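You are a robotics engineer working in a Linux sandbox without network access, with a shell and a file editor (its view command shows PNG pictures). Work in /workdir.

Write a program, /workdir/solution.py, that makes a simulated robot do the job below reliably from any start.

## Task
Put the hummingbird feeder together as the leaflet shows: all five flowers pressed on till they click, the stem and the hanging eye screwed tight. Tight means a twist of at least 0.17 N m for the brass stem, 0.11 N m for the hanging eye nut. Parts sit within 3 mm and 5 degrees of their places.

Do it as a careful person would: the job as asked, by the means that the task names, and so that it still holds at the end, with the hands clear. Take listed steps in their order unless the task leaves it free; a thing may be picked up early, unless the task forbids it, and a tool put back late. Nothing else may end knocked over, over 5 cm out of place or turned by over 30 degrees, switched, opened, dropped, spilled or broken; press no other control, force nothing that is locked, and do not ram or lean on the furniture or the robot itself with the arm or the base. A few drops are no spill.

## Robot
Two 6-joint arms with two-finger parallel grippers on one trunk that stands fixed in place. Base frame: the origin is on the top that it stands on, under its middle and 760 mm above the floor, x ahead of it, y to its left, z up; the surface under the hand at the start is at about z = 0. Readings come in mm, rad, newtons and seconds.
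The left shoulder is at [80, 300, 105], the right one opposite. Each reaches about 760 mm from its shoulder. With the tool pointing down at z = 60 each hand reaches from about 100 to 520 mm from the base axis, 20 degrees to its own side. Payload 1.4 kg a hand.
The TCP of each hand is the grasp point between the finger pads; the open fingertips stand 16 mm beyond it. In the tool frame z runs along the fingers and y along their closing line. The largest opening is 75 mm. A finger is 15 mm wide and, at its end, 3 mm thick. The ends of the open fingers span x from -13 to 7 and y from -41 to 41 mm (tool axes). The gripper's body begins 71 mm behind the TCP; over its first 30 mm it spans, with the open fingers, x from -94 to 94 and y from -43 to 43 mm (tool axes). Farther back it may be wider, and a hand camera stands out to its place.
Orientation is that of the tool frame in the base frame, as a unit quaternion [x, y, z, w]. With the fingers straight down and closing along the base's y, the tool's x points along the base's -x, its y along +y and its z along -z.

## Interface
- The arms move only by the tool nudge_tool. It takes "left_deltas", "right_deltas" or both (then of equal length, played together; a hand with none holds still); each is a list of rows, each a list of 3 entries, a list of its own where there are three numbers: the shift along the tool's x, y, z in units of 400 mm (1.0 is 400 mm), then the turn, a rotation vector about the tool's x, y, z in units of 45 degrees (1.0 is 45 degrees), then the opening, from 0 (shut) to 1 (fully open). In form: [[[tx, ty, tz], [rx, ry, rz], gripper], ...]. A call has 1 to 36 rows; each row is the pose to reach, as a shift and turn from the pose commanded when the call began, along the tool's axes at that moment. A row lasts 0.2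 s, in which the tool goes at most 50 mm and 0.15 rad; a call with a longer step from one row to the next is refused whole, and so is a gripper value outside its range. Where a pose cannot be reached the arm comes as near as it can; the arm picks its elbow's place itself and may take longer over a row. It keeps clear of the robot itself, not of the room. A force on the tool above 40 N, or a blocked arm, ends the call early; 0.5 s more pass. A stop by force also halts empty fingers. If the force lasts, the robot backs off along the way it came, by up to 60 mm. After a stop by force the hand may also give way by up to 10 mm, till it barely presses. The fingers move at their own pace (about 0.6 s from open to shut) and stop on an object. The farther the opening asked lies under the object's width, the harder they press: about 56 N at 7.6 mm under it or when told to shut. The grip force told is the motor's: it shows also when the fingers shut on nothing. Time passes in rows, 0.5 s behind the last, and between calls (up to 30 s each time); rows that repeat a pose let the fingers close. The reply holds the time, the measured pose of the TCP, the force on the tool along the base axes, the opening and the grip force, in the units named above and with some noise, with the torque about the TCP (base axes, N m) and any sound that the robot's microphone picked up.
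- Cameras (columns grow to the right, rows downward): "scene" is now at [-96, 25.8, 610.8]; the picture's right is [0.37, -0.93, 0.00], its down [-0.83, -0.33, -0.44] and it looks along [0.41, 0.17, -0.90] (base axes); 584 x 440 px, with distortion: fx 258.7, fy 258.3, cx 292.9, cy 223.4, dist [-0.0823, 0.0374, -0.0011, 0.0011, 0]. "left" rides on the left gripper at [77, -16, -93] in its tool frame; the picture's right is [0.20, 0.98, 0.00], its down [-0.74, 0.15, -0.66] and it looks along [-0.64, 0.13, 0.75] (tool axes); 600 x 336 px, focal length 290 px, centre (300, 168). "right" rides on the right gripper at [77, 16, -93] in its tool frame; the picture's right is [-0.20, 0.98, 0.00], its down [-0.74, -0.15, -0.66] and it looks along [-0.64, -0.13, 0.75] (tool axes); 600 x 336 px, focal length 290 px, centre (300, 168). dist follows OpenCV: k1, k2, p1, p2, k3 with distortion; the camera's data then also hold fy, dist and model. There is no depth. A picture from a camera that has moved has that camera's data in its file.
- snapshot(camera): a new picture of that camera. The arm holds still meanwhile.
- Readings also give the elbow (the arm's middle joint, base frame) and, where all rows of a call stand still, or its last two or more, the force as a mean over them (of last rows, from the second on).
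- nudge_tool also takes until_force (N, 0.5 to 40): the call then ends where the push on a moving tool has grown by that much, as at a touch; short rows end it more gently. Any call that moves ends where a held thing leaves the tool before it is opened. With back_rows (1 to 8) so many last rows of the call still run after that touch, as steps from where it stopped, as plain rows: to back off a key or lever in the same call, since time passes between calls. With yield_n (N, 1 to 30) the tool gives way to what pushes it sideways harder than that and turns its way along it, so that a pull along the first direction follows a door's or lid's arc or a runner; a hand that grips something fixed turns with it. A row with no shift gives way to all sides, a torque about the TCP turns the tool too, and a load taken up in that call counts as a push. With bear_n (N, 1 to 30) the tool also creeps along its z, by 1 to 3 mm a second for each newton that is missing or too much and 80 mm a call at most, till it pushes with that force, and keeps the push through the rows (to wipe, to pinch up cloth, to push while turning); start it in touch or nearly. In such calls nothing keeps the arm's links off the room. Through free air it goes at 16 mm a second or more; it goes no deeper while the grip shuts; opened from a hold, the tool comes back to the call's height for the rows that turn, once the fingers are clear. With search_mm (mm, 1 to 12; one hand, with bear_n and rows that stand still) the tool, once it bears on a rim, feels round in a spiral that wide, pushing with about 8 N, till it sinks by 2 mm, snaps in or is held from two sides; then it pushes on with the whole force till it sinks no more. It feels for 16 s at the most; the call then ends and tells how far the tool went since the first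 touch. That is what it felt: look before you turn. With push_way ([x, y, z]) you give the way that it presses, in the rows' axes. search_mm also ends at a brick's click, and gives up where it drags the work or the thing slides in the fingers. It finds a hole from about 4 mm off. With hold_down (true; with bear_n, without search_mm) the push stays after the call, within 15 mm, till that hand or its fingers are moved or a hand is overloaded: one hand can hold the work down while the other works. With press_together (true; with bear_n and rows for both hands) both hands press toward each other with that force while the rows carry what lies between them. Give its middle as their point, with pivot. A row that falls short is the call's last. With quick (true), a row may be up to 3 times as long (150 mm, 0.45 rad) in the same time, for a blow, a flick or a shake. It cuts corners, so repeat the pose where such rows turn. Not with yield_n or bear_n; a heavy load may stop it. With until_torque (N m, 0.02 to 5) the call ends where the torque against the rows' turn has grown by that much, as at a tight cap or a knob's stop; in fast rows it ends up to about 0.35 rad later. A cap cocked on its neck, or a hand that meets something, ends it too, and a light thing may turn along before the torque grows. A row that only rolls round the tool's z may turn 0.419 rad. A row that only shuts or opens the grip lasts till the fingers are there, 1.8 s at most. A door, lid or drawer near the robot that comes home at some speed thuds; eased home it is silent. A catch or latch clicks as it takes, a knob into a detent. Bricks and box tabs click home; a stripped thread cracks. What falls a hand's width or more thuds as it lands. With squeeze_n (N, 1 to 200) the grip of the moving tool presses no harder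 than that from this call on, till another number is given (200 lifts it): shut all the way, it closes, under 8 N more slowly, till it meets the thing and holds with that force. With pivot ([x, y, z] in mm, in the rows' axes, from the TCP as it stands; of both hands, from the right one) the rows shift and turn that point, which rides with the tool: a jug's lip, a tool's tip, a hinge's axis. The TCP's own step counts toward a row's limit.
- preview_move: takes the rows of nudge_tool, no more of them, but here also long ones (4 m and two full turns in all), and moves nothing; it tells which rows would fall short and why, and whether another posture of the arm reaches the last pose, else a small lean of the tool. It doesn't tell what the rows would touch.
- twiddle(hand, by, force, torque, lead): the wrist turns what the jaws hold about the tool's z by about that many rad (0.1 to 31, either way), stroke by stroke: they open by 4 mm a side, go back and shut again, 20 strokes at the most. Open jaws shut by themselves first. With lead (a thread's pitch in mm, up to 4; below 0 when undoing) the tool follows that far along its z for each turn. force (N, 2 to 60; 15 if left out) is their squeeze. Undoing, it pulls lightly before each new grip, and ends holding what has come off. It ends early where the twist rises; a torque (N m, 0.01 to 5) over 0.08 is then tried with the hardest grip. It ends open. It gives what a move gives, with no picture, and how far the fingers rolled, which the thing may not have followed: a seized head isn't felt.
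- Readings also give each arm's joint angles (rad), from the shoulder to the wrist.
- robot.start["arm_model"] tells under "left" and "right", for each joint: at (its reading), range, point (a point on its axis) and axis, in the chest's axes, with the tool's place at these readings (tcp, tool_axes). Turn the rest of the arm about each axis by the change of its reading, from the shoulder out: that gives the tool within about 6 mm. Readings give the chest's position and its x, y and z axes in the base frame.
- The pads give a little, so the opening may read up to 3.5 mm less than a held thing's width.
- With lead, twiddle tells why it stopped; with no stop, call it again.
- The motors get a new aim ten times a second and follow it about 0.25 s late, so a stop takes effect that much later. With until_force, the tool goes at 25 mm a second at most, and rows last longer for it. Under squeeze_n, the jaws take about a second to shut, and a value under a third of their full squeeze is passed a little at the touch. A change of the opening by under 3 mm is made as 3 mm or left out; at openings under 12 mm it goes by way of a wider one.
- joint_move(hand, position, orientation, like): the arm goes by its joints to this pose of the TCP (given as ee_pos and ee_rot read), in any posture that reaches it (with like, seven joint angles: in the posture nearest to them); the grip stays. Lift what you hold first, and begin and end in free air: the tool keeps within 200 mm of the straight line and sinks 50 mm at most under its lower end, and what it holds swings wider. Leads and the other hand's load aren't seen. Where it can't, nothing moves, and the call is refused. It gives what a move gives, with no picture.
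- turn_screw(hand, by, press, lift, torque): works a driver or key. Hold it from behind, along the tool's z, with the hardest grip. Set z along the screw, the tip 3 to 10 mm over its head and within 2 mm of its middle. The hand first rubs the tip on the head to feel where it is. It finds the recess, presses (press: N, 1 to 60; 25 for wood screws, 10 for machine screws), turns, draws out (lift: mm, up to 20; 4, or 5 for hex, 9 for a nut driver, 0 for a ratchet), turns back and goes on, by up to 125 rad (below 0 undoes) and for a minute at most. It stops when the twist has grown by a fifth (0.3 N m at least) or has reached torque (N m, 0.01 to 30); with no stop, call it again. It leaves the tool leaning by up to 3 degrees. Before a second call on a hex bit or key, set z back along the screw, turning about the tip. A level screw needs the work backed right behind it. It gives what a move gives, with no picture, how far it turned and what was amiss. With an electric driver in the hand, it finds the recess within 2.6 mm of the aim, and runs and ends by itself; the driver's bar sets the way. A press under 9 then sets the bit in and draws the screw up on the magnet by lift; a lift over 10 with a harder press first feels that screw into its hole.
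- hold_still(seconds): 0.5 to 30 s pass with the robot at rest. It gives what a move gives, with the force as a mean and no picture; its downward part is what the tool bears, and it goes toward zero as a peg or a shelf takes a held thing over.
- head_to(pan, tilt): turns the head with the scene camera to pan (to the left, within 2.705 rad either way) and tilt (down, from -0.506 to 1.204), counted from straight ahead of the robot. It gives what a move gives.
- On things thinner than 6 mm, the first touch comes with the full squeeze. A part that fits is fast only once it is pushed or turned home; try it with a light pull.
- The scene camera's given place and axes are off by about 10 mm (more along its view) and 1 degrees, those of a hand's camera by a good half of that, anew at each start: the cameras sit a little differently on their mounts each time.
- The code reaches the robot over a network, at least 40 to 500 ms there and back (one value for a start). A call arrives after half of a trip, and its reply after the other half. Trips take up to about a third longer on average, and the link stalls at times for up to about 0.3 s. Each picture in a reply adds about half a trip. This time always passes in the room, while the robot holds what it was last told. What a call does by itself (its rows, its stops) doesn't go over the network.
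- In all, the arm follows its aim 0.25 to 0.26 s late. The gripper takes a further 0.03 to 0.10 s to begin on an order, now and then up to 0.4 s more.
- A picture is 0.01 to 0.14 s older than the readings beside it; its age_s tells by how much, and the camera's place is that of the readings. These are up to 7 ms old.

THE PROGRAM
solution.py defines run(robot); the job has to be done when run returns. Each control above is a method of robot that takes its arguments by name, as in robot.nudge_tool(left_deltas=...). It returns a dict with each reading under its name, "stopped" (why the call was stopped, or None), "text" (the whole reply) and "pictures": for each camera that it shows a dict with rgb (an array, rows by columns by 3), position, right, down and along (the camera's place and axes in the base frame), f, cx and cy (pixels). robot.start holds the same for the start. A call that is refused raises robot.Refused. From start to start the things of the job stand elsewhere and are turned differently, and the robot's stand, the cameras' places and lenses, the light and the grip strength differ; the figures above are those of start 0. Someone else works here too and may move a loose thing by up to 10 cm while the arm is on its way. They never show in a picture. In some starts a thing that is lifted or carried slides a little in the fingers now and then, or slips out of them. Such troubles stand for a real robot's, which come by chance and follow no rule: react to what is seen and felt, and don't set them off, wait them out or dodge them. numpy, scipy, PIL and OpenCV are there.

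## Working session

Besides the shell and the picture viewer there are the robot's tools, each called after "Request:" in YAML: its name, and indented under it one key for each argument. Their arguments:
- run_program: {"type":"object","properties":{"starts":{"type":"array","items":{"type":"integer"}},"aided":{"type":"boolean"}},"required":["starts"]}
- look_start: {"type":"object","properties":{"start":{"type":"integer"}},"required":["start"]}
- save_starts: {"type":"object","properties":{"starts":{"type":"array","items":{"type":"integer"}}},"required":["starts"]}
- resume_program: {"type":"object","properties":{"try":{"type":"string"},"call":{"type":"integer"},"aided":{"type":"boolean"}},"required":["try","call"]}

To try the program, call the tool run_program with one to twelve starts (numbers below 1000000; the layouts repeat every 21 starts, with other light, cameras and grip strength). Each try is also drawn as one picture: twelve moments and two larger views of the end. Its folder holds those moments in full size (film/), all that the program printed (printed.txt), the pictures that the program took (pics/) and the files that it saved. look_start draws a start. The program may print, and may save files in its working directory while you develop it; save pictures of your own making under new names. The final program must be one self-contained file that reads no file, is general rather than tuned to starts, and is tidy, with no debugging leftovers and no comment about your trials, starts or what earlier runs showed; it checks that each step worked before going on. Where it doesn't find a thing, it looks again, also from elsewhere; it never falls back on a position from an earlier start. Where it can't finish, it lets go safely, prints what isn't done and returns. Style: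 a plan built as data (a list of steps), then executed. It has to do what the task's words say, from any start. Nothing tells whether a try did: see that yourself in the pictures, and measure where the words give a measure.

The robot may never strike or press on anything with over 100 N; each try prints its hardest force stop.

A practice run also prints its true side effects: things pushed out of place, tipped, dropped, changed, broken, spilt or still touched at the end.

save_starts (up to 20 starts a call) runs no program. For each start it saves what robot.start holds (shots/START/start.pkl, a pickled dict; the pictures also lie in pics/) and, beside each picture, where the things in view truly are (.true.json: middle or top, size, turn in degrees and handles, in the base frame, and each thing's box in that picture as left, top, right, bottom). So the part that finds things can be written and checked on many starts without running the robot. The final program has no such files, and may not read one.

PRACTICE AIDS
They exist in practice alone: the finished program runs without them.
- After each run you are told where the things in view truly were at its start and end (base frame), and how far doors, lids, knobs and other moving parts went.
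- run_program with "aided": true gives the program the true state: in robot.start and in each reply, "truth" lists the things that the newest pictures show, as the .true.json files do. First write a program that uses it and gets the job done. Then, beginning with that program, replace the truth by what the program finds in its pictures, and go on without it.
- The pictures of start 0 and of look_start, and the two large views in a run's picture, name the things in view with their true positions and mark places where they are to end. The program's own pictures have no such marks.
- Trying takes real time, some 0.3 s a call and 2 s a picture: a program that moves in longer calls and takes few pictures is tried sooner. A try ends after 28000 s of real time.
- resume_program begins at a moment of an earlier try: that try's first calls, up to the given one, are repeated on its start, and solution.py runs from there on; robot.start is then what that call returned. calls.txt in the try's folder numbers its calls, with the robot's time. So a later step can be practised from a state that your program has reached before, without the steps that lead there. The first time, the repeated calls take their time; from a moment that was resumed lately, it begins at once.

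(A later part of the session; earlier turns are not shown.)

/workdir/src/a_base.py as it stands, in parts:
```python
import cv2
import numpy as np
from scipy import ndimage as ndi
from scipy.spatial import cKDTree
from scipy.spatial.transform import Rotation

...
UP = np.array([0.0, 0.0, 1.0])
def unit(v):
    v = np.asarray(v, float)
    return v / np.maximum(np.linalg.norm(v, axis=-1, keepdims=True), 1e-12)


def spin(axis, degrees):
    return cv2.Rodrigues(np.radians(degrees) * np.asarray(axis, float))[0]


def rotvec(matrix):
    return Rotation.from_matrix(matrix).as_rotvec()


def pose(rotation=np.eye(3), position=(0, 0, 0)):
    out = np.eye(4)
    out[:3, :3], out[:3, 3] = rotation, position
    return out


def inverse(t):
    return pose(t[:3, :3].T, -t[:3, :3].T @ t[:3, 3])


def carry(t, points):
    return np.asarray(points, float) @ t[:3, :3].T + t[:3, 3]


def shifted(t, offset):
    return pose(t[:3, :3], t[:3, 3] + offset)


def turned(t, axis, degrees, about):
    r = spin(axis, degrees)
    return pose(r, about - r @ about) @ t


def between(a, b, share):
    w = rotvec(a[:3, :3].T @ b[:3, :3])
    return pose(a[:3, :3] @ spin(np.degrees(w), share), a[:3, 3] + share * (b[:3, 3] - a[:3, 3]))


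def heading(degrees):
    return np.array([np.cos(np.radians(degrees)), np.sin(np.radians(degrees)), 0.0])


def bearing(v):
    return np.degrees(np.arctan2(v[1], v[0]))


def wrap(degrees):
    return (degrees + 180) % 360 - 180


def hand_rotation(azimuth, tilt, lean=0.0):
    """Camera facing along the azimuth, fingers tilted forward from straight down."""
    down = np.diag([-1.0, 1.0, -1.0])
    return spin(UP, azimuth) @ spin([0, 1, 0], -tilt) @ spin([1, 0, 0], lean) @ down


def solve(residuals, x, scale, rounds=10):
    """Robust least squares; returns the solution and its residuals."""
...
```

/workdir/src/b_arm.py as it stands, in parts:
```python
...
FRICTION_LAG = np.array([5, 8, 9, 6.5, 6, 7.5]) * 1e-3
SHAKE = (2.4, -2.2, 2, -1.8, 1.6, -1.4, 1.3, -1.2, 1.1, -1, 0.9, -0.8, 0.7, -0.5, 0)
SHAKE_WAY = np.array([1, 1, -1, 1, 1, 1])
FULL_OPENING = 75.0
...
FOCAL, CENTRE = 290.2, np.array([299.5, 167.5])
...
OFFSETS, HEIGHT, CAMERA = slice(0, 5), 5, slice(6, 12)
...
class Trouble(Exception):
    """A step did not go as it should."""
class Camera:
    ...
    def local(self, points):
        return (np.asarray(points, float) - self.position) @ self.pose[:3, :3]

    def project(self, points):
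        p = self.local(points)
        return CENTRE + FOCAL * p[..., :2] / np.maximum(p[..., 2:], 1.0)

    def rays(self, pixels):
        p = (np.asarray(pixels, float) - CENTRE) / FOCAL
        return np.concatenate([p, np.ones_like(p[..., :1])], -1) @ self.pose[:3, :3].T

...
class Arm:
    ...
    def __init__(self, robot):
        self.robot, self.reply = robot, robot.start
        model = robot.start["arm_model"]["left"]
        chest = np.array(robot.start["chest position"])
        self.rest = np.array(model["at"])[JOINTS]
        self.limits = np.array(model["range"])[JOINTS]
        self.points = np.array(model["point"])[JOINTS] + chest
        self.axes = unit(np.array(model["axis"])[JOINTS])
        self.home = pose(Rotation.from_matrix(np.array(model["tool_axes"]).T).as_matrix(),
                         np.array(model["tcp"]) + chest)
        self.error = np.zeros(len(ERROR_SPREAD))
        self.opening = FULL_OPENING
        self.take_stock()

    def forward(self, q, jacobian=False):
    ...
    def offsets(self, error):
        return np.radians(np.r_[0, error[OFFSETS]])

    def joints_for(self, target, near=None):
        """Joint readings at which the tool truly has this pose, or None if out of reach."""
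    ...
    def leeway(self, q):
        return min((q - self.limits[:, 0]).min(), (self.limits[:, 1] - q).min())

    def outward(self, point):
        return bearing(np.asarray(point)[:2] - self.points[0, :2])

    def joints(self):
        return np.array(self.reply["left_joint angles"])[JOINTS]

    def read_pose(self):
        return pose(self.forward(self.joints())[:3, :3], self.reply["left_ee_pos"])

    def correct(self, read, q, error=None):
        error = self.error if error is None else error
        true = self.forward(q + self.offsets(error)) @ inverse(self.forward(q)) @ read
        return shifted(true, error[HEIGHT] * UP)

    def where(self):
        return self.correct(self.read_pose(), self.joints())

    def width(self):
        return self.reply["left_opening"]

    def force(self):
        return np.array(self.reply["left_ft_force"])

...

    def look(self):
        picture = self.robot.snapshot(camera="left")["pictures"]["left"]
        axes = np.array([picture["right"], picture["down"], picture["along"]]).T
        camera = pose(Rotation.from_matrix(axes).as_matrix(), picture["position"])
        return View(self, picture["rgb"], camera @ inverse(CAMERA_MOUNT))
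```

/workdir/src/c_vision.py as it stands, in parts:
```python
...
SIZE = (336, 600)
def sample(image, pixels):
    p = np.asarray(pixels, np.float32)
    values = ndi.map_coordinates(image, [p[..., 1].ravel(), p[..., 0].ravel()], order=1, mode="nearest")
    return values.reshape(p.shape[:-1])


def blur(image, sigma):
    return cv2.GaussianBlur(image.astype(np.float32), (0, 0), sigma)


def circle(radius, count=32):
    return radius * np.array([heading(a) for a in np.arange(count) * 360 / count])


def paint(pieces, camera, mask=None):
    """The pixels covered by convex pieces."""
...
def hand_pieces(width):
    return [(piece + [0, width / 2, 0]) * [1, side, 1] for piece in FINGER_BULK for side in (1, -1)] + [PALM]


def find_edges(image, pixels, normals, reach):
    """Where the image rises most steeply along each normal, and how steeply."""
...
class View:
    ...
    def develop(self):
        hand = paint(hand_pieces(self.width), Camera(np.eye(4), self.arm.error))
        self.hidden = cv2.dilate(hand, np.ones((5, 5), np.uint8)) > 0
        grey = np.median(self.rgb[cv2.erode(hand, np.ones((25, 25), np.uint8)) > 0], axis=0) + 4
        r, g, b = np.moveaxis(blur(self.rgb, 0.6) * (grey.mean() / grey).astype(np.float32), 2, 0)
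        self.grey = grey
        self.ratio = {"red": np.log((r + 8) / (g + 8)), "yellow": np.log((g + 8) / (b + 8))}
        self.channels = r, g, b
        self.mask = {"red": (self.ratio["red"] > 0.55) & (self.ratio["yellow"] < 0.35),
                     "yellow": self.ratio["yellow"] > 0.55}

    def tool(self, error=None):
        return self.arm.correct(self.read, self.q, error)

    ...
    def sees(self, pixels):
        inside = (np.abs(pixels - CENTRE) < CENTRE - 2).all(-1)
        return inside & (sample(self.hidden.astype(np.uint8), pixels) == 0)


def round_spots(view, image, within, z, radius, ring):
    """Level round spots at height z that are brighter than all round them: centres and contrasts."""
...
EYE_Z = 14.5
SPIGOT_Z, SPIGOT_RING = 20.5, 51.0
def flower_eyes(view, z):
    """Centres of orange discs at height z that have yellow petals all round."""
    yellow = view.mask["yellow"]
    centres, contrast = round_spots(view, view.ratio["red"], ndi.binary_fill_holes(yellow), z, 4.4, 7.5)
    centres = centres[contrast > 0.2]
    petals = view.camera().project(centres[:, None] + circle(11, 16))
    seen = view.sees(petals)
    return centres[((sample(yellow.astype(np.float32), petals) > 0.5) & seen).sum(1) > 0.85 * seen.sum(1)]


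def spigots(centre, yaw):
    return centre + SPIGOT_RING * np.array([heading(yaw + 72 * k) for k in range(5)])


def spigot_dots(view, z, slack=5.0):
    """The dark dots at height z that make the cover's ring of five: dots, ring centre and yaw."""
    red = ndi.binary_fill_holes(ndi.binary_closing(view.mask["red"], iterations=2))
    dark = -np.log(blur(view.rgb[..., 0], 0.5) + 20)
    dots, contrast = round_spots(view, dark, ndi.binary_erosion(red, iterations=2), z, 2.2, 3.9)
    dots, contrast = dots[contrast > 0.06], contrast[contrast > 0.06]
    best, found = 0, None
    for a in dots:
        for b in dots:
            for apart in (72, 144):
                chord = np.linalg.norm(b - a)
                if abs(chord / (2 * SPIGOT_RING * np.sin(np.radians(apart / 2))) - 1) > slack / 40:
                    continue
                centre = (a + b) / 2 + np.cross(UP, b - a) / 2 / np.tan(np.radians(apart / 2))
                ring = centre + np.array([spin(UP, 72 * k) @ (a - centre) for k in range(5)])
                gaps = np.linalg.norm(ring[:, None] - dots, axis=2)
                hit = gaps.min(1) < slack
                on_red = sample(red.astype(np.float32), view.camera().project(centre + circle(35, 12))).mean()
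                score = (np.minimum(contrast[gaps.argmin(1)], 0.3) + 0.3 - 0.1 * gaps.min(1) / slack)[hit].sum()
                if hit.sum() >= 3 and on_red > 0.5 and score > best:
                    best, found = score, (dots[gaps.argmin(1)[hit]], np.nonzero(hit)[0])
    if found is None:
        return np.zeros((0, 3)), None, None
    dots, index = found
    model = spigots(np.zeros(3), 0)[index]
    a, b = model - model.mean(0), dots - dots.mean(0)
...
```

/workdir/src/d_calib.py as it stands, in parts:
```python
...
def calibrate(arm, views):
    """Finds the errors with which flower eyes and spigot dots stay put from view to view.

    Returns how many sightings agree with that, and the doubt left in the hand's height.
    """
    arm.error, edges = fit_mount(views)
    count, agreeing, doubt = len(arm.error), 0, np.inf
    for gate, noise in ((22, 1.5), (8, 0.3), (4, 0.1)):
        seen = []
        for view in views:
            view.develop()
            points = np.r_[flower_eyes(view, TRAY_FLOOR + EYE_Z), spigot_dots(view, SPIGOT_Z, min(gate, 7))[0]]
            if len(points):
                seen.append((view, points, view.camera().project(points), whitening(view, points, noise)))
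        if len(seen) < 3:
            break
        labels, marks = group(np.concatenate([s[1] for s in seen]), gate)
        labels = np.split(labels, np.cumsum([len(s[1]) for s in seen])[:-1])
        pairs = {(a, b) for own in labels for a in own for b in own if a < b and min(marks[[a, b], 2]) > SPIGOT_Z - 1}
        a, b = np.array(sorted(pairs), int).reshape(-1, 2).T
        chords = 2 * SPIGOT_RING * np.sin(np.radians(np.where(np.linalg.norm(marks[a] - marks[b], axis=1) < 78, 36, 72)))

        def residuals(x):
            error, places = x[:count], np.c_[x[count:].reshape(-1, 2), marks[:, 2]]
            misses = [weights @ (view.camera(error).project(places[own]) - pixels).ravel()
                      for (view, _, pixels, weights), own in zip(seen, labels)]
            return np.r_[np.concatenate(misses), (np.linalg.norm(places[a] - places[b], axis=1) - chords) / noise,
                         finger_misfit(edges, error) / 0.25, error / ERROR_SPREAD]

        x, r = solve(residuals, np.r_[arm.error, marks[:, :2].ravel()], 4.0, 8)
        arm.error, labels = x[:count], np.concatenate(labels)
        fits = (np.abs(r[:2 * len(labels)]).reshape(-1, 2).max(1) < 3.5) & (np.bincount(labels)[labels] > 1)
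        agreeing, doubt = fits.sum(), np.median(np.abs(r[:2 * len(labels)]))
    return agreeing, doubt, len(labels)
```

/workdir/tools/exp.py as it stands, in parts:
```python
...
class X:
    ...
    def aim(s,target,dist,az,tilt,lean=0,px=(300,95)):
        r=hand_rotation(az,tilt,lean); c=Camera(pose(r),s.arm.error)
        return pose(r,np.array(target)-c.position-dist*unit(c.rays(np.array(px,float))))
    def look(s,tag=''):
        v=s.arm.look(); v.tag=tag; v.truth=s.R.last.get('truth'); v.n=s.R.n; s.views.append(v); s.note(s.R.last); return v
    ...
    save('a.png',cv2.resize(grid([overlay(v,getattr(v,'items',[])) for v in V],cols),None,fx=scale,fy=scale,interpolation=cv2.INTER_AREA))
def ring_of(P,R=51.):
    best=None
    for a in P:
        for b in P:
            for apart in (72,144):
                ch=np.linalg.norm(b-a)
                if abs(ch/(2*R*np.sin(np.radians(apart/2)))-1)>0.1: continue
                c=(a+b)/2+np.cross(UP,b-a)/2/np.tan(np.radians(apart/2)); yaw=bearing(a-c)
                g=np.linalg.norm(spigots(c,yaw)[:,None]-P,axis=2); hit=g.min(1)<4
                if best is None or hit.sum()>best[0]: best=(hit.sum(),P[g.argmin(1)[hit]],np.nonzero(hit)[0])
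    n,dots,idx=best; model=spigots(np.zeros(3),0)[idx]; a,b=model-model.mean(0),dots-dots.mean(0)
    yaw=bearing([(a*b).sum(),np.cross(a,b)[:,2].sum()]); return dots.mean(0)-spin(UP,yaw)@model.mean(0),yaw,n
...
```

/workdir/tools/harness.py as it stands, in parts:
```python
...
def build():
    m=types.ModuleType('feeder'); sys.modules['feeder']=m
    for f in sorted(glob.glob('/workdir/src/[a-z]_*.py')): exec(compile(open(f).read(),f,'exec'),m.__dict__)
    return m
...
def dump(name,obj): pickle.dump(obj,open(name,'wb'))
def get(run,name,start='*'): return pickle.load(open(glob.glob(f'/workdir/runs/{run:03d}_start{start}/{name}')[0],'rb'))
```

```bash
cd /workdir; cat > /tmp/t.py <<'E'
import sys; sys.path.insert(0,'/workdir/tools')
from exp import *
np.set_printoptions(precision=3)
D=[];Tq=[]
for run,src,ck in ((22,20,'s12'),(26,25,'seated'),(24,23,'cup_over'),(23,22,'ready'),(25,24,'nut_over'),(21,20,'s12')):
    arm=get(src,ck+'.ck').arm; prev=None
    for e in get(run,'log.pkl'):
        if e['name']!='nudge_tool': continue
        row=e['kw']['left_deltas'][-1]; step=pose(spin(np.array(row[1])*45,1),np.array(row[0])*400); r=e['r']; q=np.array(r['left_joint angles'])[JOINTS]
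        t,J=arm.forward(q,True); tau=-(J[:3].T@np.array(r['left_ft_force'])/1000+J[3:].T@np.array(r['left_moment'])/200)
        if prev is not None and np.linalg.norm(row[0])*400<45 and np.linalg.norm(row[1])*45<6 and not r['stopped']:
            t0,J0=arm.forward(prev[0],True); c=t0@step
            dc=np.linalg.solve(J0,np.r_[c[:3,3]-t0[:3,3],200*rotvec(c[:3,:3]@t0[:3,:3].T)])
            D.append(dc-(q-prev[0])); Tq.append(tau-prev[1])
            if abs(r['left_ft_force'][2]-prev[2])>9: print(run,e['n'],D[-1],Tq[-1],'dF',r['left_ft_force'][2]-prev[2])
        prev=q,tau,r['left_ft_force'][2]
D=np.array(D);Tq=np.array(Tq); print(len(D))
for j in range(6):
    k=(D[:,j]@Tq[:,j])/(D[:,j]@D[:,j]); print(j,'kp %.1f'%k,'inv %.1f'%((Tq[:,j]@Tq[:,j])/(D[:,j]@Tq[:,j])),'corr %.2f'%np.corrcoef(D[:,j],Tq[:,j])[0,1])
print(J)
E
python /tmp/t.py
```

```text
22 275 [ 0.     0.009  0.062 -0.051 -0.001  0.   ] [ 0.186  3.469  4.535  1.644  0.002 -0.175] dF 12.1
22 276 [-0.     0.056  0.039 -0.034  0.003 -0.   ] [ 0.264  3.75   1.988 -0.929 -0.003  0.054] dF 11.3
26 422 [-0.001  0.038  0.053 -0.034  0.    -0.   ] [ 0.337  3.81   2.544 -0.536 -0.171  0.088] dF 11.7
24 304 [ 0.    -0.002 -0.033  0.024  0.     0.   ] [-0.451 -2.256 -3.248 -1.378  0.119 -0.037] dF -9.1
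24 309 [-0.003 -0.002 -0.025  0.017 -0.     0.003] [-0.042 -2.389 -3.795 -1.923  0.029  0.075] dF -9.600000000000001
24 314 [ 0.    -0.002 -0.038  0.026  0.002  0.003] [-0.061 -2.598 -4.113 -2.082 -0.008  0.001] dF -10.5
24 319 [-0.    -0.005 -0.033  0.021 -0.    -0.   ] [ 0.089 -2.36  -3.418 -1.533 -0.065  0.032] dF -9.2
24 324 [ 0.    -0.012 -0.034  0.022 -0.002 -0.002] [ 0.113 -2.933 -4.175 -1.808 -0.227  0.072] dF -11.5
24 327 [-0.003  0.013  0.031 -0.016  0.001  0.002] [ 0.126  2.941  3.582  1.273 -0.08   0.047] dF 10.7
24 329 [-0.    -0.003 -0.037  0.023 -0.002  0.002] [-0.299 -3.005 -4.458 -2.093  0.107  0.023] dF -11.899999999999999
23 286 [-0.     0.003 -0.027  0.015 -0.002 -0.   ] [ 0.181 -2.757 -4.292 -2.189 -0.078  0.058] dF -11.5
23 296 [ 0.     0.003 -0.033  0.023  0.     0.   ] [-0.033 -2.621 -4.168 -2.147  0.022  0.031] dF -11.1
23 301 [-0.002  0.008 -0.037  0.028 -0.002  0.   ] [-0.019 -2.164 -3.594 -1.924 -0.057  0.052] dF -9.4
23 306 [ 0.002  0.007 -0.034  0.022  0.002 -0.001] [ 0.072 -2.772 -4.282 -2.237 -0.095  0.026] dF -11.4
23 316 [-0.     0.001 -0.027  0.017  0.    -0.001] [-0.524 -2.382 -4.093 -2.265  0.201 -0.036] dF -10.5
203
0 kp 26.3 inv 610.6 corr 0.20
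1 kp 25.1 inv 636.5 corr 0.21
2 kp 92.1 inv 129.6 corr 0.84
3 kp -54.2 inv -142.8 corr -0.60
4 kp 3.3 inv 708.2 corr 0.07
5 kp 9.5 inv 51.3 corr 0.41
[[-308.99     6.507  -96.503 -101.68   150.74   -37.598]
 [-132.289  -14.008  207.758  218.901   69.64   -22.745]
 [  -0.    -315.962 -216.279   35.66   -10.176    1.555]
 [   0.     181.387  181.387  181.387   84.206    2.943]
 [   0.      84.254   84.254   84.254 -181.284    8.797]
 [-200.       0.      -0.      -0.       6.731  199.785]]
```

```bash
cd /workdir; cat > /tmp/t.py <<'E'
import sys; sys.path.insert(0,'/workdir/tools')
from exp import *
np.set_printoptions(precision=3)
arm=get(13,'calib.ck').arm; cmd=None
for e in get(13,'log.pkl'):
    if e['name']!='nudge_tool' or not 14<e['n']<36: continue
    rows=e['kw']['left_deltas']; row=rows[-1]; r=e['r']; q=np.array(r['left_joint angles'])[JOINTS]; t,J=arm.forward(q,True)
    if cmd is None: cmd=t
    else: cmd=cmd@pose(spin(np.array(row[1])*45,1),np.array(row[0])*400)
    d=np.linalg.solve(J,np.r_[cmd[:3,3]-t[:3,3],200*rotvec(cmd[:3,:3]@t[:3,:3].T)])
    print(e['n'],len(rows),t[:3,3].round(),'w',r['left_opening'],'cmd-q',d,'lever',J[2,1:5].round(),r['left_ft_force'])
E
python /tmp/t.py
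```

```text
16 25 [216. 245. 135.] w 74.9 cmd-q [-0.  0. -0.  0.  0. -0.] lever [-140. -286.  -38.   40.] [-1.7, -1.5, -0.9]
18 22 [168. 222. 132.] w 74.9 cmd-q [-0.001  0.002 -0.002  0.002 -0.005 -0.002] lever [-100. -259.  -12.   57.] [1.3, -0.3, -0.3]
20 6 [195.  79. 148.] w 74.9 cmd-q [-0.005  0.008 -0.015 -0.    -0.01  -0.01 ] lever [-240. -271.  -20.   -5.] [-3.4, 3.2, -3.5]
21 23 [320. -57. 115.] w 74.9 cmd-q [ 0.003 -0.001 -0.002  0.002 -0.003 -0.001] lever [-422. -313.  -61.   -5.] [0.6, 0.9, -0.5]
23 7 [340. -82.  37.] w 44.8 cmd-q [-0.001  0.009  0.015 -0.015 -0.008 -0.006] lever [-454. -308.  -62.   -4.] [-1.0, 0.5, 2.3]
25 3 [340. -81.  34.] w 23.6 cmd-q [ 0.001  0.009  0.003 -0.003 -0.008 -0.002] lever [-453. -308.  -62.   -4.] [-1.2, 0.8, 1.4]
26 4 [333. -75.  40.] w 23.6 cmd-q [ 0.006 -0.017 -0.027 -0.012 -0.001  0.006] lever [-444. -299.  -51.   -4.] [-2.8, 3.6, -5.5]
28 25 [185.  -5.  39.] w 23.2 cmd-q [ 0.003 -0.019 -0.014 -0.017 -0.002 -0.   ] lever [-309. -286.  -51.   -5.] [-0.2, -1.8, -3.0]
29 4 [187. -13.  36.] w 23.2 cmd-q [ 0.007  0.001  0.004 -0.047  0.008  0.005] lever [-318. -295.  -61.   -5.] [1.1, -0.7, 4.0]
30 3 [191. -21.  38.] w 45.2 cmd-q [ 0.006  0.002  0.004 -0.011  0.002  0.004] lever [-327. -303.  -70.   -4.] [1.2, -0.4, 1.6]
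31 18 [185.  -5.  87.] w 45.2 cmd-q [ 0.002 -0.003 -0.003  0.003 -0.005 -0.001] lever [-310. -320.  -73.   -4.] [0.2, -1.2, -0.7]
33 4 [186.  36. 151.] w 74.9 cmd-q [-0.005 -0.004  0.001  0.007  0.001  0.006] lever [-273. -272.  -21.   -5.] [-1.3, 2.9, -3.5]
34 33 [321. 414.  88.] w 74.9 cmd-q [ 0.003  0.004 -0.006  0.003  0.004  0.004] lever [-265. -256.   -7.   -6.] [1.5, 0.2, -0.4]
```

```bash
cd /workdir; mkdir -p old; cp -r src old/src_v1; python - <<'E'
s=open('src/a_base.py').read()
s=s.replace('''import cv2
import numpy as np
from scipy import ndimage as ndi
from scipy.spatial import cKDTree
''','''"""Puts the hummingbird feeder together with the left arm, guided by its hand camera.

The arm first calibrates itself on the parts it sees. Each part is then found by its outline,
picked up, measured in the fingers against its seat in one picture, and set on, pressed or screwed.
"""
from dataclasses import dataclass, field
from functools import lru_cache

import cv2
import numpy as np
from scipy import ndimage as ndi
from scipy.spatial import ConvexHull
''')
s=s.replace('''def hand_rotation(''','''def lean_of(t):
    return np.degrees(np.arccos(np.clip(t[2, 2], -1, 1)))


def righted(t, lean=0.0):
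    """The motion about its own origin that leaves a thing with this lean."""
    axis = np.cross(t[:3, 2], UP) if abs(t[2, 2]) < 1 - 1e-9 else t[:3, 1]
    return turned(np.eye(4), unit(axis), lean_of(t) - lean, t[:3, 3])


def hand_rotation(''')
open('src/a_base.py','w').write(s)

s=open('src/b_arm.py').read()
s=s.replace('''SHAKE = (''','''STIFFNESS = np.array([80, 80, 80, 10, 10, 10])
SHAKE = (''')
s=s.replace('''    def where(self):
        return self.correct(self.read_pose(), self.joints())
''','''    def pose_at(self, q):
        return shifted(self.forward(q + self.offsets(self.error)), self.error[HEIGHT] * UP)

    def where(self):
        return self.correct(self.read_pose(), self.joints())
''')
a=s.index('    def force(self)'); b=s.index('    def look(self)')
s=s[:a]+'''    def twist(self):
        """The clockwise twist in N m: the mean of the reading and of what the wrist's lag tells."""
        return (self.reply["left_moment"][2] + STIFFNESS[5] * (self.joints()[5] - self.aim[5])) / 2

    def take_stock(self):
        """Takes the place where the arm rests for the place it is told to be."""
        self.command, self.lead, self.push = self.read_pose(), np.zeros(6), 0.0
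        self.aim = self.joints()
        for _ in range(2):
            t, jac = self.forward(self.aim, True)
            self.aim = self.aim + np.linalg.pinv(jac) @ np.r_[self.command[:3, 3] - t[:3, 3], 0, 0, 0]

    def play(self, postures, **options):
        """Sends joint postures as rows of tool poses. Tells whether a stop that was asked for came."""
        poses = [self.command]
        for goal in map(self.forward, postures):
            last = poses[-1]
            count = int(max(np.linalg.norm(goal[:3, 3] - last[:3, 3]) / 45, angle_between(last, goal) / 0.14)) + 1
            poses += [between(last, goal, (i + 1) / count) for i in range(count)]
        for first in range(1, len(poses), 36):
            steps = [inverse(self.command) @ t for t in poses[first:first + 36]]
            rows = [[(s[:3, 3] / 400).tolist(), (rotvec(s[:3, :3]) / (np.pi / 4)).tolist(),
                     float(self.opening / FULL_OPENING)] for s in steps]
            self.reply = self.robot.nudge_tool(left_deltas=rows, **options)
            self.clicks += "snap" in self.reply["text"]
            if self.reply["stopped"]:
                self.take_stock()
                if "until_torque" in options and "torque" in self.reply["stopped"]:
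                    return True
                raise Trouble(self.reply["stopped"])
            self.command = self.command @ steps[-1]
        return False

    def track(self, waypoints, step=30.0, start=None):
        """Joint postures along straight lines through true poses, or None if out of reach."""
        q, postures = self.aim if start is None else start, []
        here = self.pose_at(q)
        for goal in waypoints:
            far = np.linalg.norm(goal[:3, 3] - here[:3, 3])
            count = int(max(far / step, angle_between(here, goal) / min(0.11, step / 120))) + 1
            for i in range(count):
                q = self.joints_for(between(here, goal, (i + 1) / count), q)
                if q is None:
                    return None
                postures.append(q)
            here = goal
        return postures + [q]

    def follow(self, postures, push=0.0, settle=False, **options):
        """Goes through postures, each joint led by its friction, and comes to push down with so many N.

        Settling shakes the friction off at the end.
        """
        rows = []
        for q, newtons in zip(postures, np.linspace(self.push, push, len(postures) + 1)[1:]):
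            self.lead = np.clip(self.lead + (q - self.aim) / 1e-3, -1, 1)
            self.aim = q
            rows.append(q + self.lead * FRICTION_LAG - newtons * self.forward(q, True)[1][2] / 1000 / STIFFNESS)
        if settle:
            rows += [self.aim + a * SHAKE_WAY * FRICTION_LAG for a in SHAKE]
        self.push = push
        stopped = self.play(rows, **options)
        if settle:
            self.take_stock()
        return stopped

    def move(self, *waypoints, step=30.0, **options):
        postures = self.track(waypoints, step)
        if postures is None:
            raise Trouble("a pose is out of reach")
        return self.follow(postures, **options)

    def press(self, newtons):
        self.follow([self.aim] * (2 + int(abs(newtons - self.push) / 3)), newtons)

    def grip(self, opening, **options):
        self.opening = min(opening, FULL_OPENING)
        row = [[0, 0, 0], [0, 0, 0], float(self.opening / FULL_OPENING)]
        self.reply = self.robot.nudge_tool(left_deltas=[row] * 3, **options)
        return self.width()

'''+s[b:]
s=s.replace("self.opening = FULL_OPENING\n","self.opening, self.clicks = FULL_OPENING, 0\n")
open('src/b_arm.py','w').write(s)
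s=open('src/a_base.py').read()
s=s.replace('''def between(''','''def angle_between(a, b):
    return np.arccos(np.clip((np.trace(a[:3, :3].T @ b[:3, :3]) - 1) / 2, -1, 1))


def between(''')
open('src/a_base.py','w').write(s)

s=open('src/c_vision.py').read()
s=s.replace('''def spigot_dots(view, z, slack=5.0):
    """The dark dots at height z that make the cover's ring of five: dots, ring centre and yaw."""
    red = ndi.binary_fill_holes(ndi.binary_closing(view.mask["red"], iterations=2))
    dark = -np.log(blur(view.rgb[..., 0], 0.5) + 20)
    dots, contrast = round_spots(view, dark, ndi.binary_erosion(red, iterations=2), z, 2.2, 3.9)
    dots, contrast = dots[contrast > 0.06], contrast[contrast > 0.06]
    best, found = 0, None
''','''def dark_dots(view, z):
    """Centres and contrasts of dark dots on red at height z, such as the spigots' bores."""
    dark = -np.log(blur(view.rgb[..., 0], 0.5) + 20)
    dots, contrast = round_spots(view, dark, ndi.binary_erosion(view.solid["red"], iterations=2), z, 2.2, 3.9)
    return dots[contrast > 0.06], contrast[contrast > 0.06]


def spigot_dots(view, z, slack):
    """The dark dots at height z that make the cover's ring of five."""
    dots, contrast = dark_dots(view, z)
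    red, best, found = view.solid["red"].astype(np.float32), 0, np.zeros((0, 3))
''')
a=s.index('                on_red = sample(')
s=s[:a]+'''                on_red = sample(red, view.camera().project(centre + circle(35, 12))).mean()
                score = (np.minimum(contrast[gaps.argmin(1)], 0.3) + 0.3 - 0.1 * gaps.min(1) / slack)[hit].sum()
                if hit.sum() >= 3 and on_red > 0.5 and score > best:
                    best, found = score, dots[gaps.argmin(1)[hit]]
    return found


'''
s=s.replace('''def spigots(centre, yaw):
    return centre + SPIGOT_RING * np.array([heading(yaw + 72 * k) for k in range(5)])


''','')
s=s.replace('''        self.grey = grey
''','')
s=s.replace('''"yellow": self.ratio["yellow"] > 0.55}
''','''"yellow": self.ratio["yellow"] > 0.55}
        self.solid = {colour: ndi.binary_fill_holes(ndi.binary_closing(mask, iterations=2) | mask)
                      for colour, mask in self.mask.items()}
''')
s=s.replace('''ndi.binary_fill_holes(yellow), z, 4.4''','''view.solid["yellow"], z, 4.4''')
open('src/c_vision.py','w').write(s)

s=open('src/d_calib.py').read()
s=s.replace("min(gate, 7))[0]]","min(gate, 7))]")
s=s.replace('''    Returns how many sightings agree with that, and the doubt left in the hand's height.
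''','''    Returns how many sightings agree with that.
''')
s=s.replace("count, agreeing, doubt = len(arm.error), 0, np.inf","count = len(arm.error)")
s=s.replace('''        if len(seen) < 3:
            break''','''        if len(seen) < 3:
            return 0''')
a=s.index("        arm.error, labels = x[:count]")
s=s[:a]+'''        arm.error, labels = x[:count], np.concatenate(labels)
    return ((np.abs(r[:2 * len(labels)]).reshape(-1, 2).max(1) < 3.5) & (np.bincount(labels)[labels] > 1)).sum()


'''
open('src/d_calib.py','w').write(s)
E
cat > src/e_shapes.py <<'E'
# ---------------------------------------------------------------- the parts' shapes

def lathe(*rings):
    """A convex turned piece from (height, radius) pairs."""
    return np.concatenate([circle(r, 72 if r > 40 else 24) + h * UP for h, r in rings])


def hoop(height, radius, wire):
    """An upright ring in the plane y = 0, as short convex pieces."""
    ball = np.r_[circle(wire, 8), circle(wire, 8)[:, [0, 2, 1]], circle(wire, 8)[:, [2, 0, 1]]]
    nodes = circle(radius, 12)[:, [0, 2, 1]] + height * UP
    return [np.r_[ball + a, ball + b] for a, b in zip(nodes, np.roll(nodes, 1, 0))]


@dataclass
class Shape:
    """Layers of one colour each, the foremost first, and the round marks on them."""
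    layers: list
    period: float = 0.0
    dots: np.ndarray = field(default_factory=lambda: np.zeros((0, 3)))
    eyes: np.ndarray = field(default_factory=lambda: np.zeros((0, 3)))

    def pieces(self, t=np.eye(4)):
        return [carry(t, piece) for _, pieces in self.layers for piece in pieces]


SHAPES = {
    "basin": Shape([("yellow", [lathe((38, 3.7), (69, 3.7))]), ("red", [lathe((3, 11.5), (36.7, 11.5))])]),
    "cover": Shape([("red", [lathe((0, 79.1), (8.1, 79.1), (11.5, 76.3)), lathe((11, 14.3), (30, 14.3))])],
                   72, dots=circle(SPIGOT_RING, 5) + SPIGOT_Z * UP),
    "flower": Shape([("yellow", [lathe((0, 10.3), (14, 10.3))]
                      + [lathe((14, 6.7), (16.6, 6.7)) + p for p in circle(9.95, 6)])], 60, eyes=EYE_Z * UP[None]),
    "stem": Shape([("yellow", [lathe((0, 12.4), (14.6, 12.4), (19.6, 5.6)), lathe((19, 4.75), (52, 4.75)),
                               lathe((51.6, 4.75), (55.3, 10.9), (59.5, 10.9)), lathe((59, 2.8), (97.6, 2.8))])]),
    "cup": Shape([("red", [lathe((0, 17.3), (5.9, 21.6), (9, 22.4), (24.5, 22.8)), lathe((20, 7.5), (27.5, 7.5))])]),
    "nut": Shape([("yellow", [lathe((0, 11.75), (12.3, 11.75), (16, 3))] + hoop(27, 10.9, 1.9))], 180),
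}


# ---------------------------------------------------------------- fitting shapes to pictures

def outline(view, camera, shape, t, screens=()):
    """For each layer: its colour, the visible points of its outline and their inward normals."""
    front, layers = paint(screens, camera), []
    for colour, pieces in shape.layers:
        pieces = [carry(t, piece) for piece in pieces]
        points, normals = [], []
        for piece in pieces:
            pixels = camera.project(piece)
            hull = cv2.convexHull(pixels.astype(np.float32), returnPoints=False)[:, 0]
            hull = np.r_[hull, hull[0]]
            sides = np.diff(pixels[hull], axis=0)
            length = np.r_[0, np.cumsum(np.linalg.norm(sides, axis=1))]
            at = np.arange(0.5, length[-1], max(2.0, length[-1] / 160))
            points.append(np.stack([np.interp(at, length, piece[hull, i]) for i in range(3)], 1))
            normals.append(unit(sides[np.searchsorted(length, at) - 1, ::-1]) * [-1, 1])
        points, normals = np.concatenate(points), np.concatenate(normals)
        pixels = camera.project(points)
        keep = ~covered(front, pixels + 2 * normals) & view.sees(pixels - normals) & view.sees(pixels + normals)
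        front = paint(pieces, camera, front)
        keep &= ~covered(front, pixels - 2 * normals)
        layers.append((colour, points[keep], normals[keep]))
    return layers


def colour_edges(view, colour, pixels, normals, reach):
    """Where the colour sets in along each normal, and whether it does so clearly."""
    rough, rise = find_edges(view.ratio[colour], pixels, normals, reach)
    t = np.arange(-3, 3.01, 0.5)
    line = rough[:, None] + normals[:, None] * t[None, :, None]
    profile = np.stack([sample(channel, line) for channel in view.channels], -1)
    level = np.einsum("ntc,nc->nt", profile, unit(profile[:, -3] - profile[:, 2]))
    weight = np.maximum(np.diff(level, axis=1)[:, 2:-2], 0) ** 3 + 1e-9
    edges = rough + normals * (weight @ (t[2:-3] + 0.25) / weight.sum(1))[:, None]
    return edges, (rise > 0.04) & (sample(view.ratio[colour], edges + 1.5 * normals) > 0.3)


def slide(views, shape, guess, reach, ways=np.eye(3)[:2], screens=()):
    """Shifts a shape to where its colours are most plainly inside its outline. Gives that and a score."""
    steps = np.linspace(-reach, reach, 2 * int(min(reach / 1.3, 12)) + 1)
    grid = np.stack(np.meshgrid(steps, steps), -1).reshape(-1, 2) @ ways
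    score = -1e-3 * np.linalg.norm(grid, axis=1)
    for view in views:
        camera = view.camera()
        for colour, points, normals in outline(view, camera, shape, guess, screens):
            pixels = camera.project(points[::2] + grid[:, None])
            inner, outer = (nearest(view.ratio[colour], pixels + gap * normals[::2]) for gap in (2, -2))
            score = score + (np.clip(inner - outer, -0.1, 0.35) - 0.15).sum(1)
    return shifted(guess, grid[score.argmax()]), score.max()


def sight_marks(view, shape, t, screens):
    """The shape's marks that are in sight, as (sort, index, pixel), and its pose turned to match them."""
    camera, seen = view.camera(), []
    front = paint(screens, camera)
    for sort, marks in (("dot", shape.dots), ("eye", shape.eyes)):
        if len(marks) and lean_of(t) < 20:
            z = carry(t, marks)[:, 2].mean()
            pixels = camera.project(dark_dots(view, z)[0] if sort == "dot" else flower_eyes(view, z))
            for pixel in pixels[~covered(front, pixels)]:
                eye, ray = carry(inverse(t), camera.position), camera.rays(pixel) @ t[:3, :3]
                point = eye + ray * (marks[0, 2] - eye[2]) / ray[2]
                if abs(np.linalg.norm(point[:2]) - np.linalg.norm(marks[0, :2])) < 4:
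                    seen.append((sort, marks, point, pixel))
    if seen and len(shape.dots):
        phases = np.array([5 * bearing(point) for _, _, point, _ in seen])
        t = t @ pose(spin(UP, turn := wrap(phases[(np.abs(wrap(phases - phases[:, None])) < 25).sum(1).argmax()]) / 5))
        seen = [(sort, marks, spin(UP, -turn) @ point, pixel) for sort, marks, point, pixel in seen]
    gaps = [np.linalg.norm(marks - point, axis=1) for _, marks, point, _ in seen]
    return [(s[0], g.argmin(), s[3]) for s, g in zip(seen, gaps) if g.min() < 5], t


@dataclass
class Fit:
    pose: np.ndarray
    support: float = 0.0
    marks: list = field(default_factory=list)


def fit(view, shape, t, spread, pivot=np.zeros(3), axes=np.eye(3), screens=()):
    """Moves a shape till its outline lies on the view's colour edges and its marks on those seen.

    The spread tells how far its pivot may be off along and about the axes (0: not at all).
    The support is the share of the outline that has an edge.
    """
    spread, camera, marks = np.array(spread, float), view.camera(), []
    free, pivot = np.nonzero(spread)[0], carry(t, pivot)

    def change(x):
        full = np.zeros(6)
        full[free] = x
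        return shifted(turned(np.eye(4), axes @ full[3:], 1, pivot), axes @ full[:3])

    x = np.zeros(len(free))
    for stage, reach in enumerate((4, 3, 2, 2)):
        if stage == 2:
            marks, now = sight_marks(view, shape, change(x) @ t, screens)
            t = inverse(change(x)) @ now
        now, found, total = change(x) @ t, [np.zeros((0, 7))], 0
        for colour, points, normals in outline(view, camera, shape, now, screens):
            edges, good = colour_edges(view, colour, camera.project(points), normals, reach)
            found.append(np.c_[carry(inverse(now), points), edges, normals][good])
            total += len(points)
        count = sum(map(len, found))
        if count < 12:
            return Fit(t)
        for sort, index, pixel in marks:
            point = (shape.dots if sort == "dot" else shape.eyes)[index]
            found.append(np.tile([np.r_[point, pixel, way] for way in np.eye(2)], (12, 1)))
        found = np.concatenate(found)

        def residuals(x):
            miss = camera.project(carry(change(x) @ t, found[:, :3])) - found[:, 3:5]
            return np.r_[(miss * found[:, 5:]).sum(1), x / spread[free]]

        x, r = solve(residuals, x, 0.3 * reach, 5)
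    return Fit(change(x) @ t, (np.abs(r[:count]) < 1.2).sum() / total, marks)


E
python - <<'E'
s=open('/workdir/src/c_vision.py').read()
s=s.replace('''def blur(image''','''def nearest(image, pixels):
    cols, rows = np.moveaxis(np.clip(np.rint(pixels), 0, [SIZE[1] - 1, SIZE[0] - 1]).astype(int), -1, 0)
    return image[rows, cols]


def covered(mask, pixels):
    return nearest(mask, pixels) > 0


def blur(image''')
s=s.replace("return inside & (sample(self.hidden.astype(np.uint8), pixels) == 0)","return inside & ~covered(self.hidden, pixels)")
s=s.replace("((sample(yellow.astype(np.float32), petals) > 0.5) & seen)","(covered(yellow, petals) & seen)")
s=s.replace('''red, best, found = view.solid["red"].astype(np.float32), 0, np.zeros((0, 3))''','''best, found = 0, np.zeros((0, 3))''')
s=s.replace('''on_red = sample(red, view.camera()''','''on_red = covered(view.solid["red"], view.camera()''')
open('/workdir/src/c_vision.py','w').write(s)
E
cat > /tmp/t.py <<'E'
import sys; sys.path.insert(0,'/workdir/tools')
from harness import *
F=build(); globals().update({k:v for k,v in F.__dict__.items() if not k.startswith('__')})
import exp
arm=get(13,'calib.ck').arm; arm.error=np.zeros(12)
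rng=np.random.default_rng(0)
G=np.c_[np.mgrid[130:461:15,-210:521:15].reshape(2,-1).T,np.zeros(23*49)+14]
G=G[(np.linalg.norm(G[:,:2]-[60,300],axis=1)<560)&(np.linalg.norm(G[:,:2]-[60,300],axis=1)>100)]
hid=cv2.dilate(paint(hand_pieces(75),Camera(np.eye(4),np.zeros(12))),np.ones((25,25),np.uint8))
C=[];S=[]
while len(C)<1500:
    p=np.array([rng.integers(15,31)*10,rng.integers(-2,43)*10,rng.integers(13,19)*10.]); az=round((arm.outward(p)+rng.uniform(-95,95))/10)*10; tilt=rng.integers(-1,6)*5; lean=rng.integers(-2,3)*10
    T=pose(hand_rotation(az,tilt,lean),p); q=arm.joints_for(T)
    if q is None or arm.leeway(q)<0.14 or np.linalg.norm(p[:2]-[60,300])<130 or (np.linalg.norm(p[:2]-[190,-25])<120): continue
    c=Camera(T,np.zeros(12)); px=c.project(G); d=np.linalg.norm(G-c.position,axis=1)
    vis=(np.abs(px-CENTRE)<CENTRE-18).all(1)&~covered(hid,px)&(d<400)&(c.local(G)[:,2]>50)
    C.append((p,az,tilt,lean,q,c.position)); S.append(vis)
S=np.array(S); pickle.dump((C,S,G),open('/tmp/cand.pkl','wb'))
W=np.where((G[:,1]>80)&(G[:,1]<320),2.0,1.0)
def val(sel):
    n=S[sel].sum(0); q=np.array([C[i][4] for i in sel]); cov=(W*np.array([0,.4,1,1.15,1.2])[np.minimum(n,4)]).sum()/W.sum()
    return cov+0.012*np.linalg.slogdet(np.cov(q[:,1:].T)+1e-3*np.eye(5))[1]
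sel=list(rng.integers(0,len(C),10))
for it in range(3):
    for k in range(len(sel)):
        sel[k]=max(range(len(C)),key=lambda i:val(sel[:k]+[i]+sel[k+1:]))
n=S[sel].sum(0); print((n>=2).mean(),(n>=3).mean())
for i in sorted(sel,key=lambda i:C[i][4][0]): print(C[i][:4],C[i][4])
for x in range(460,129,-30): print(x,''.join((lambda m:str(n[m][0]) if m.any() else ' ')((G[:,0]==x)&(G[:,1]==y)) for y in range(510,-211,-15)))
E
sed -i 's/^def ring_of/def _ring_of/' tools/exp.py; python /tmp/t.py
```

```text
0.9350282485875706 0.684557438794727
(array([230., 340., 130.]), -60, np.int64(25), np.int64(10)) [-0.37 -0.59  2.23  1.25  1.18 -1.33]
(array([240., 270., 160.]), 30, np.int64(20), np.int64(-20)) [-0.09 -0.62  2.16  1.15  1.39  0.41]
(array([190., 330., 140.]), -50, np.int64(10), np.int64(10)) [ 0.   -0.67  2.2   1.36  1.55 -0.85]
(array([280., 320., 160.]), 90, np.int64(25), np.int64(-20)) [ 0.04 -0.51  2.11  1.18  1.99  1.45]
(array([210., 230., 130.]), 20, np.int64(0), np.int64(0)) [ 0.28 -0.28  2.04  1.38  1.57  0.63]
(array([160., 120., 130.]), -20, np.int64(-5), np.int64(-20)) [ 0.7  -0.18  2.03  1.25  1.21  0.37]
(array([290.,  50., 160.]), -90, np.int64(25), np.int64(-10)) [ 0.71  0.23  1.43  1.33  1.13 -0.87]
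(array([250., 200., 130.]), -110, np.int64(-5), np.int64(10)) [ 0.79 -0.3   2.09  1.23  1.72 -1.15]
(array([290.,  50., 130.]), -60, np.int64(25), np.int64(0)) [ 0.81  0.03  1.79  0.9   1.47 -0.22]
(array([260.,  80., 130.]), -70, np.int64(-5), np.int64(10)) [ 0.98  0.29  1.5   1.39  1.76 -0.25]
460 01112221111222322212223334444432232111223        
430 1222333433433333342234333455543333322333333      
400 22223335444333344443354433455443333333333332     
370 2222223444433344444344444434544344444333333221   
340 22222222344444554444433355533343344444333333321  
310 222333333444445555433334334444434444433332222220 
280 2222233333334445544542322244443333554443222222211
250 3333332233332444444542333344443332223332222222211
220 1223333333443323444444432233444332122232333332211
190 1222222333333222245554333334455433223422333333111
160 22222222222221 2224444443333335433334433333332111
130 1111222222         344443222211222333333333322000
```

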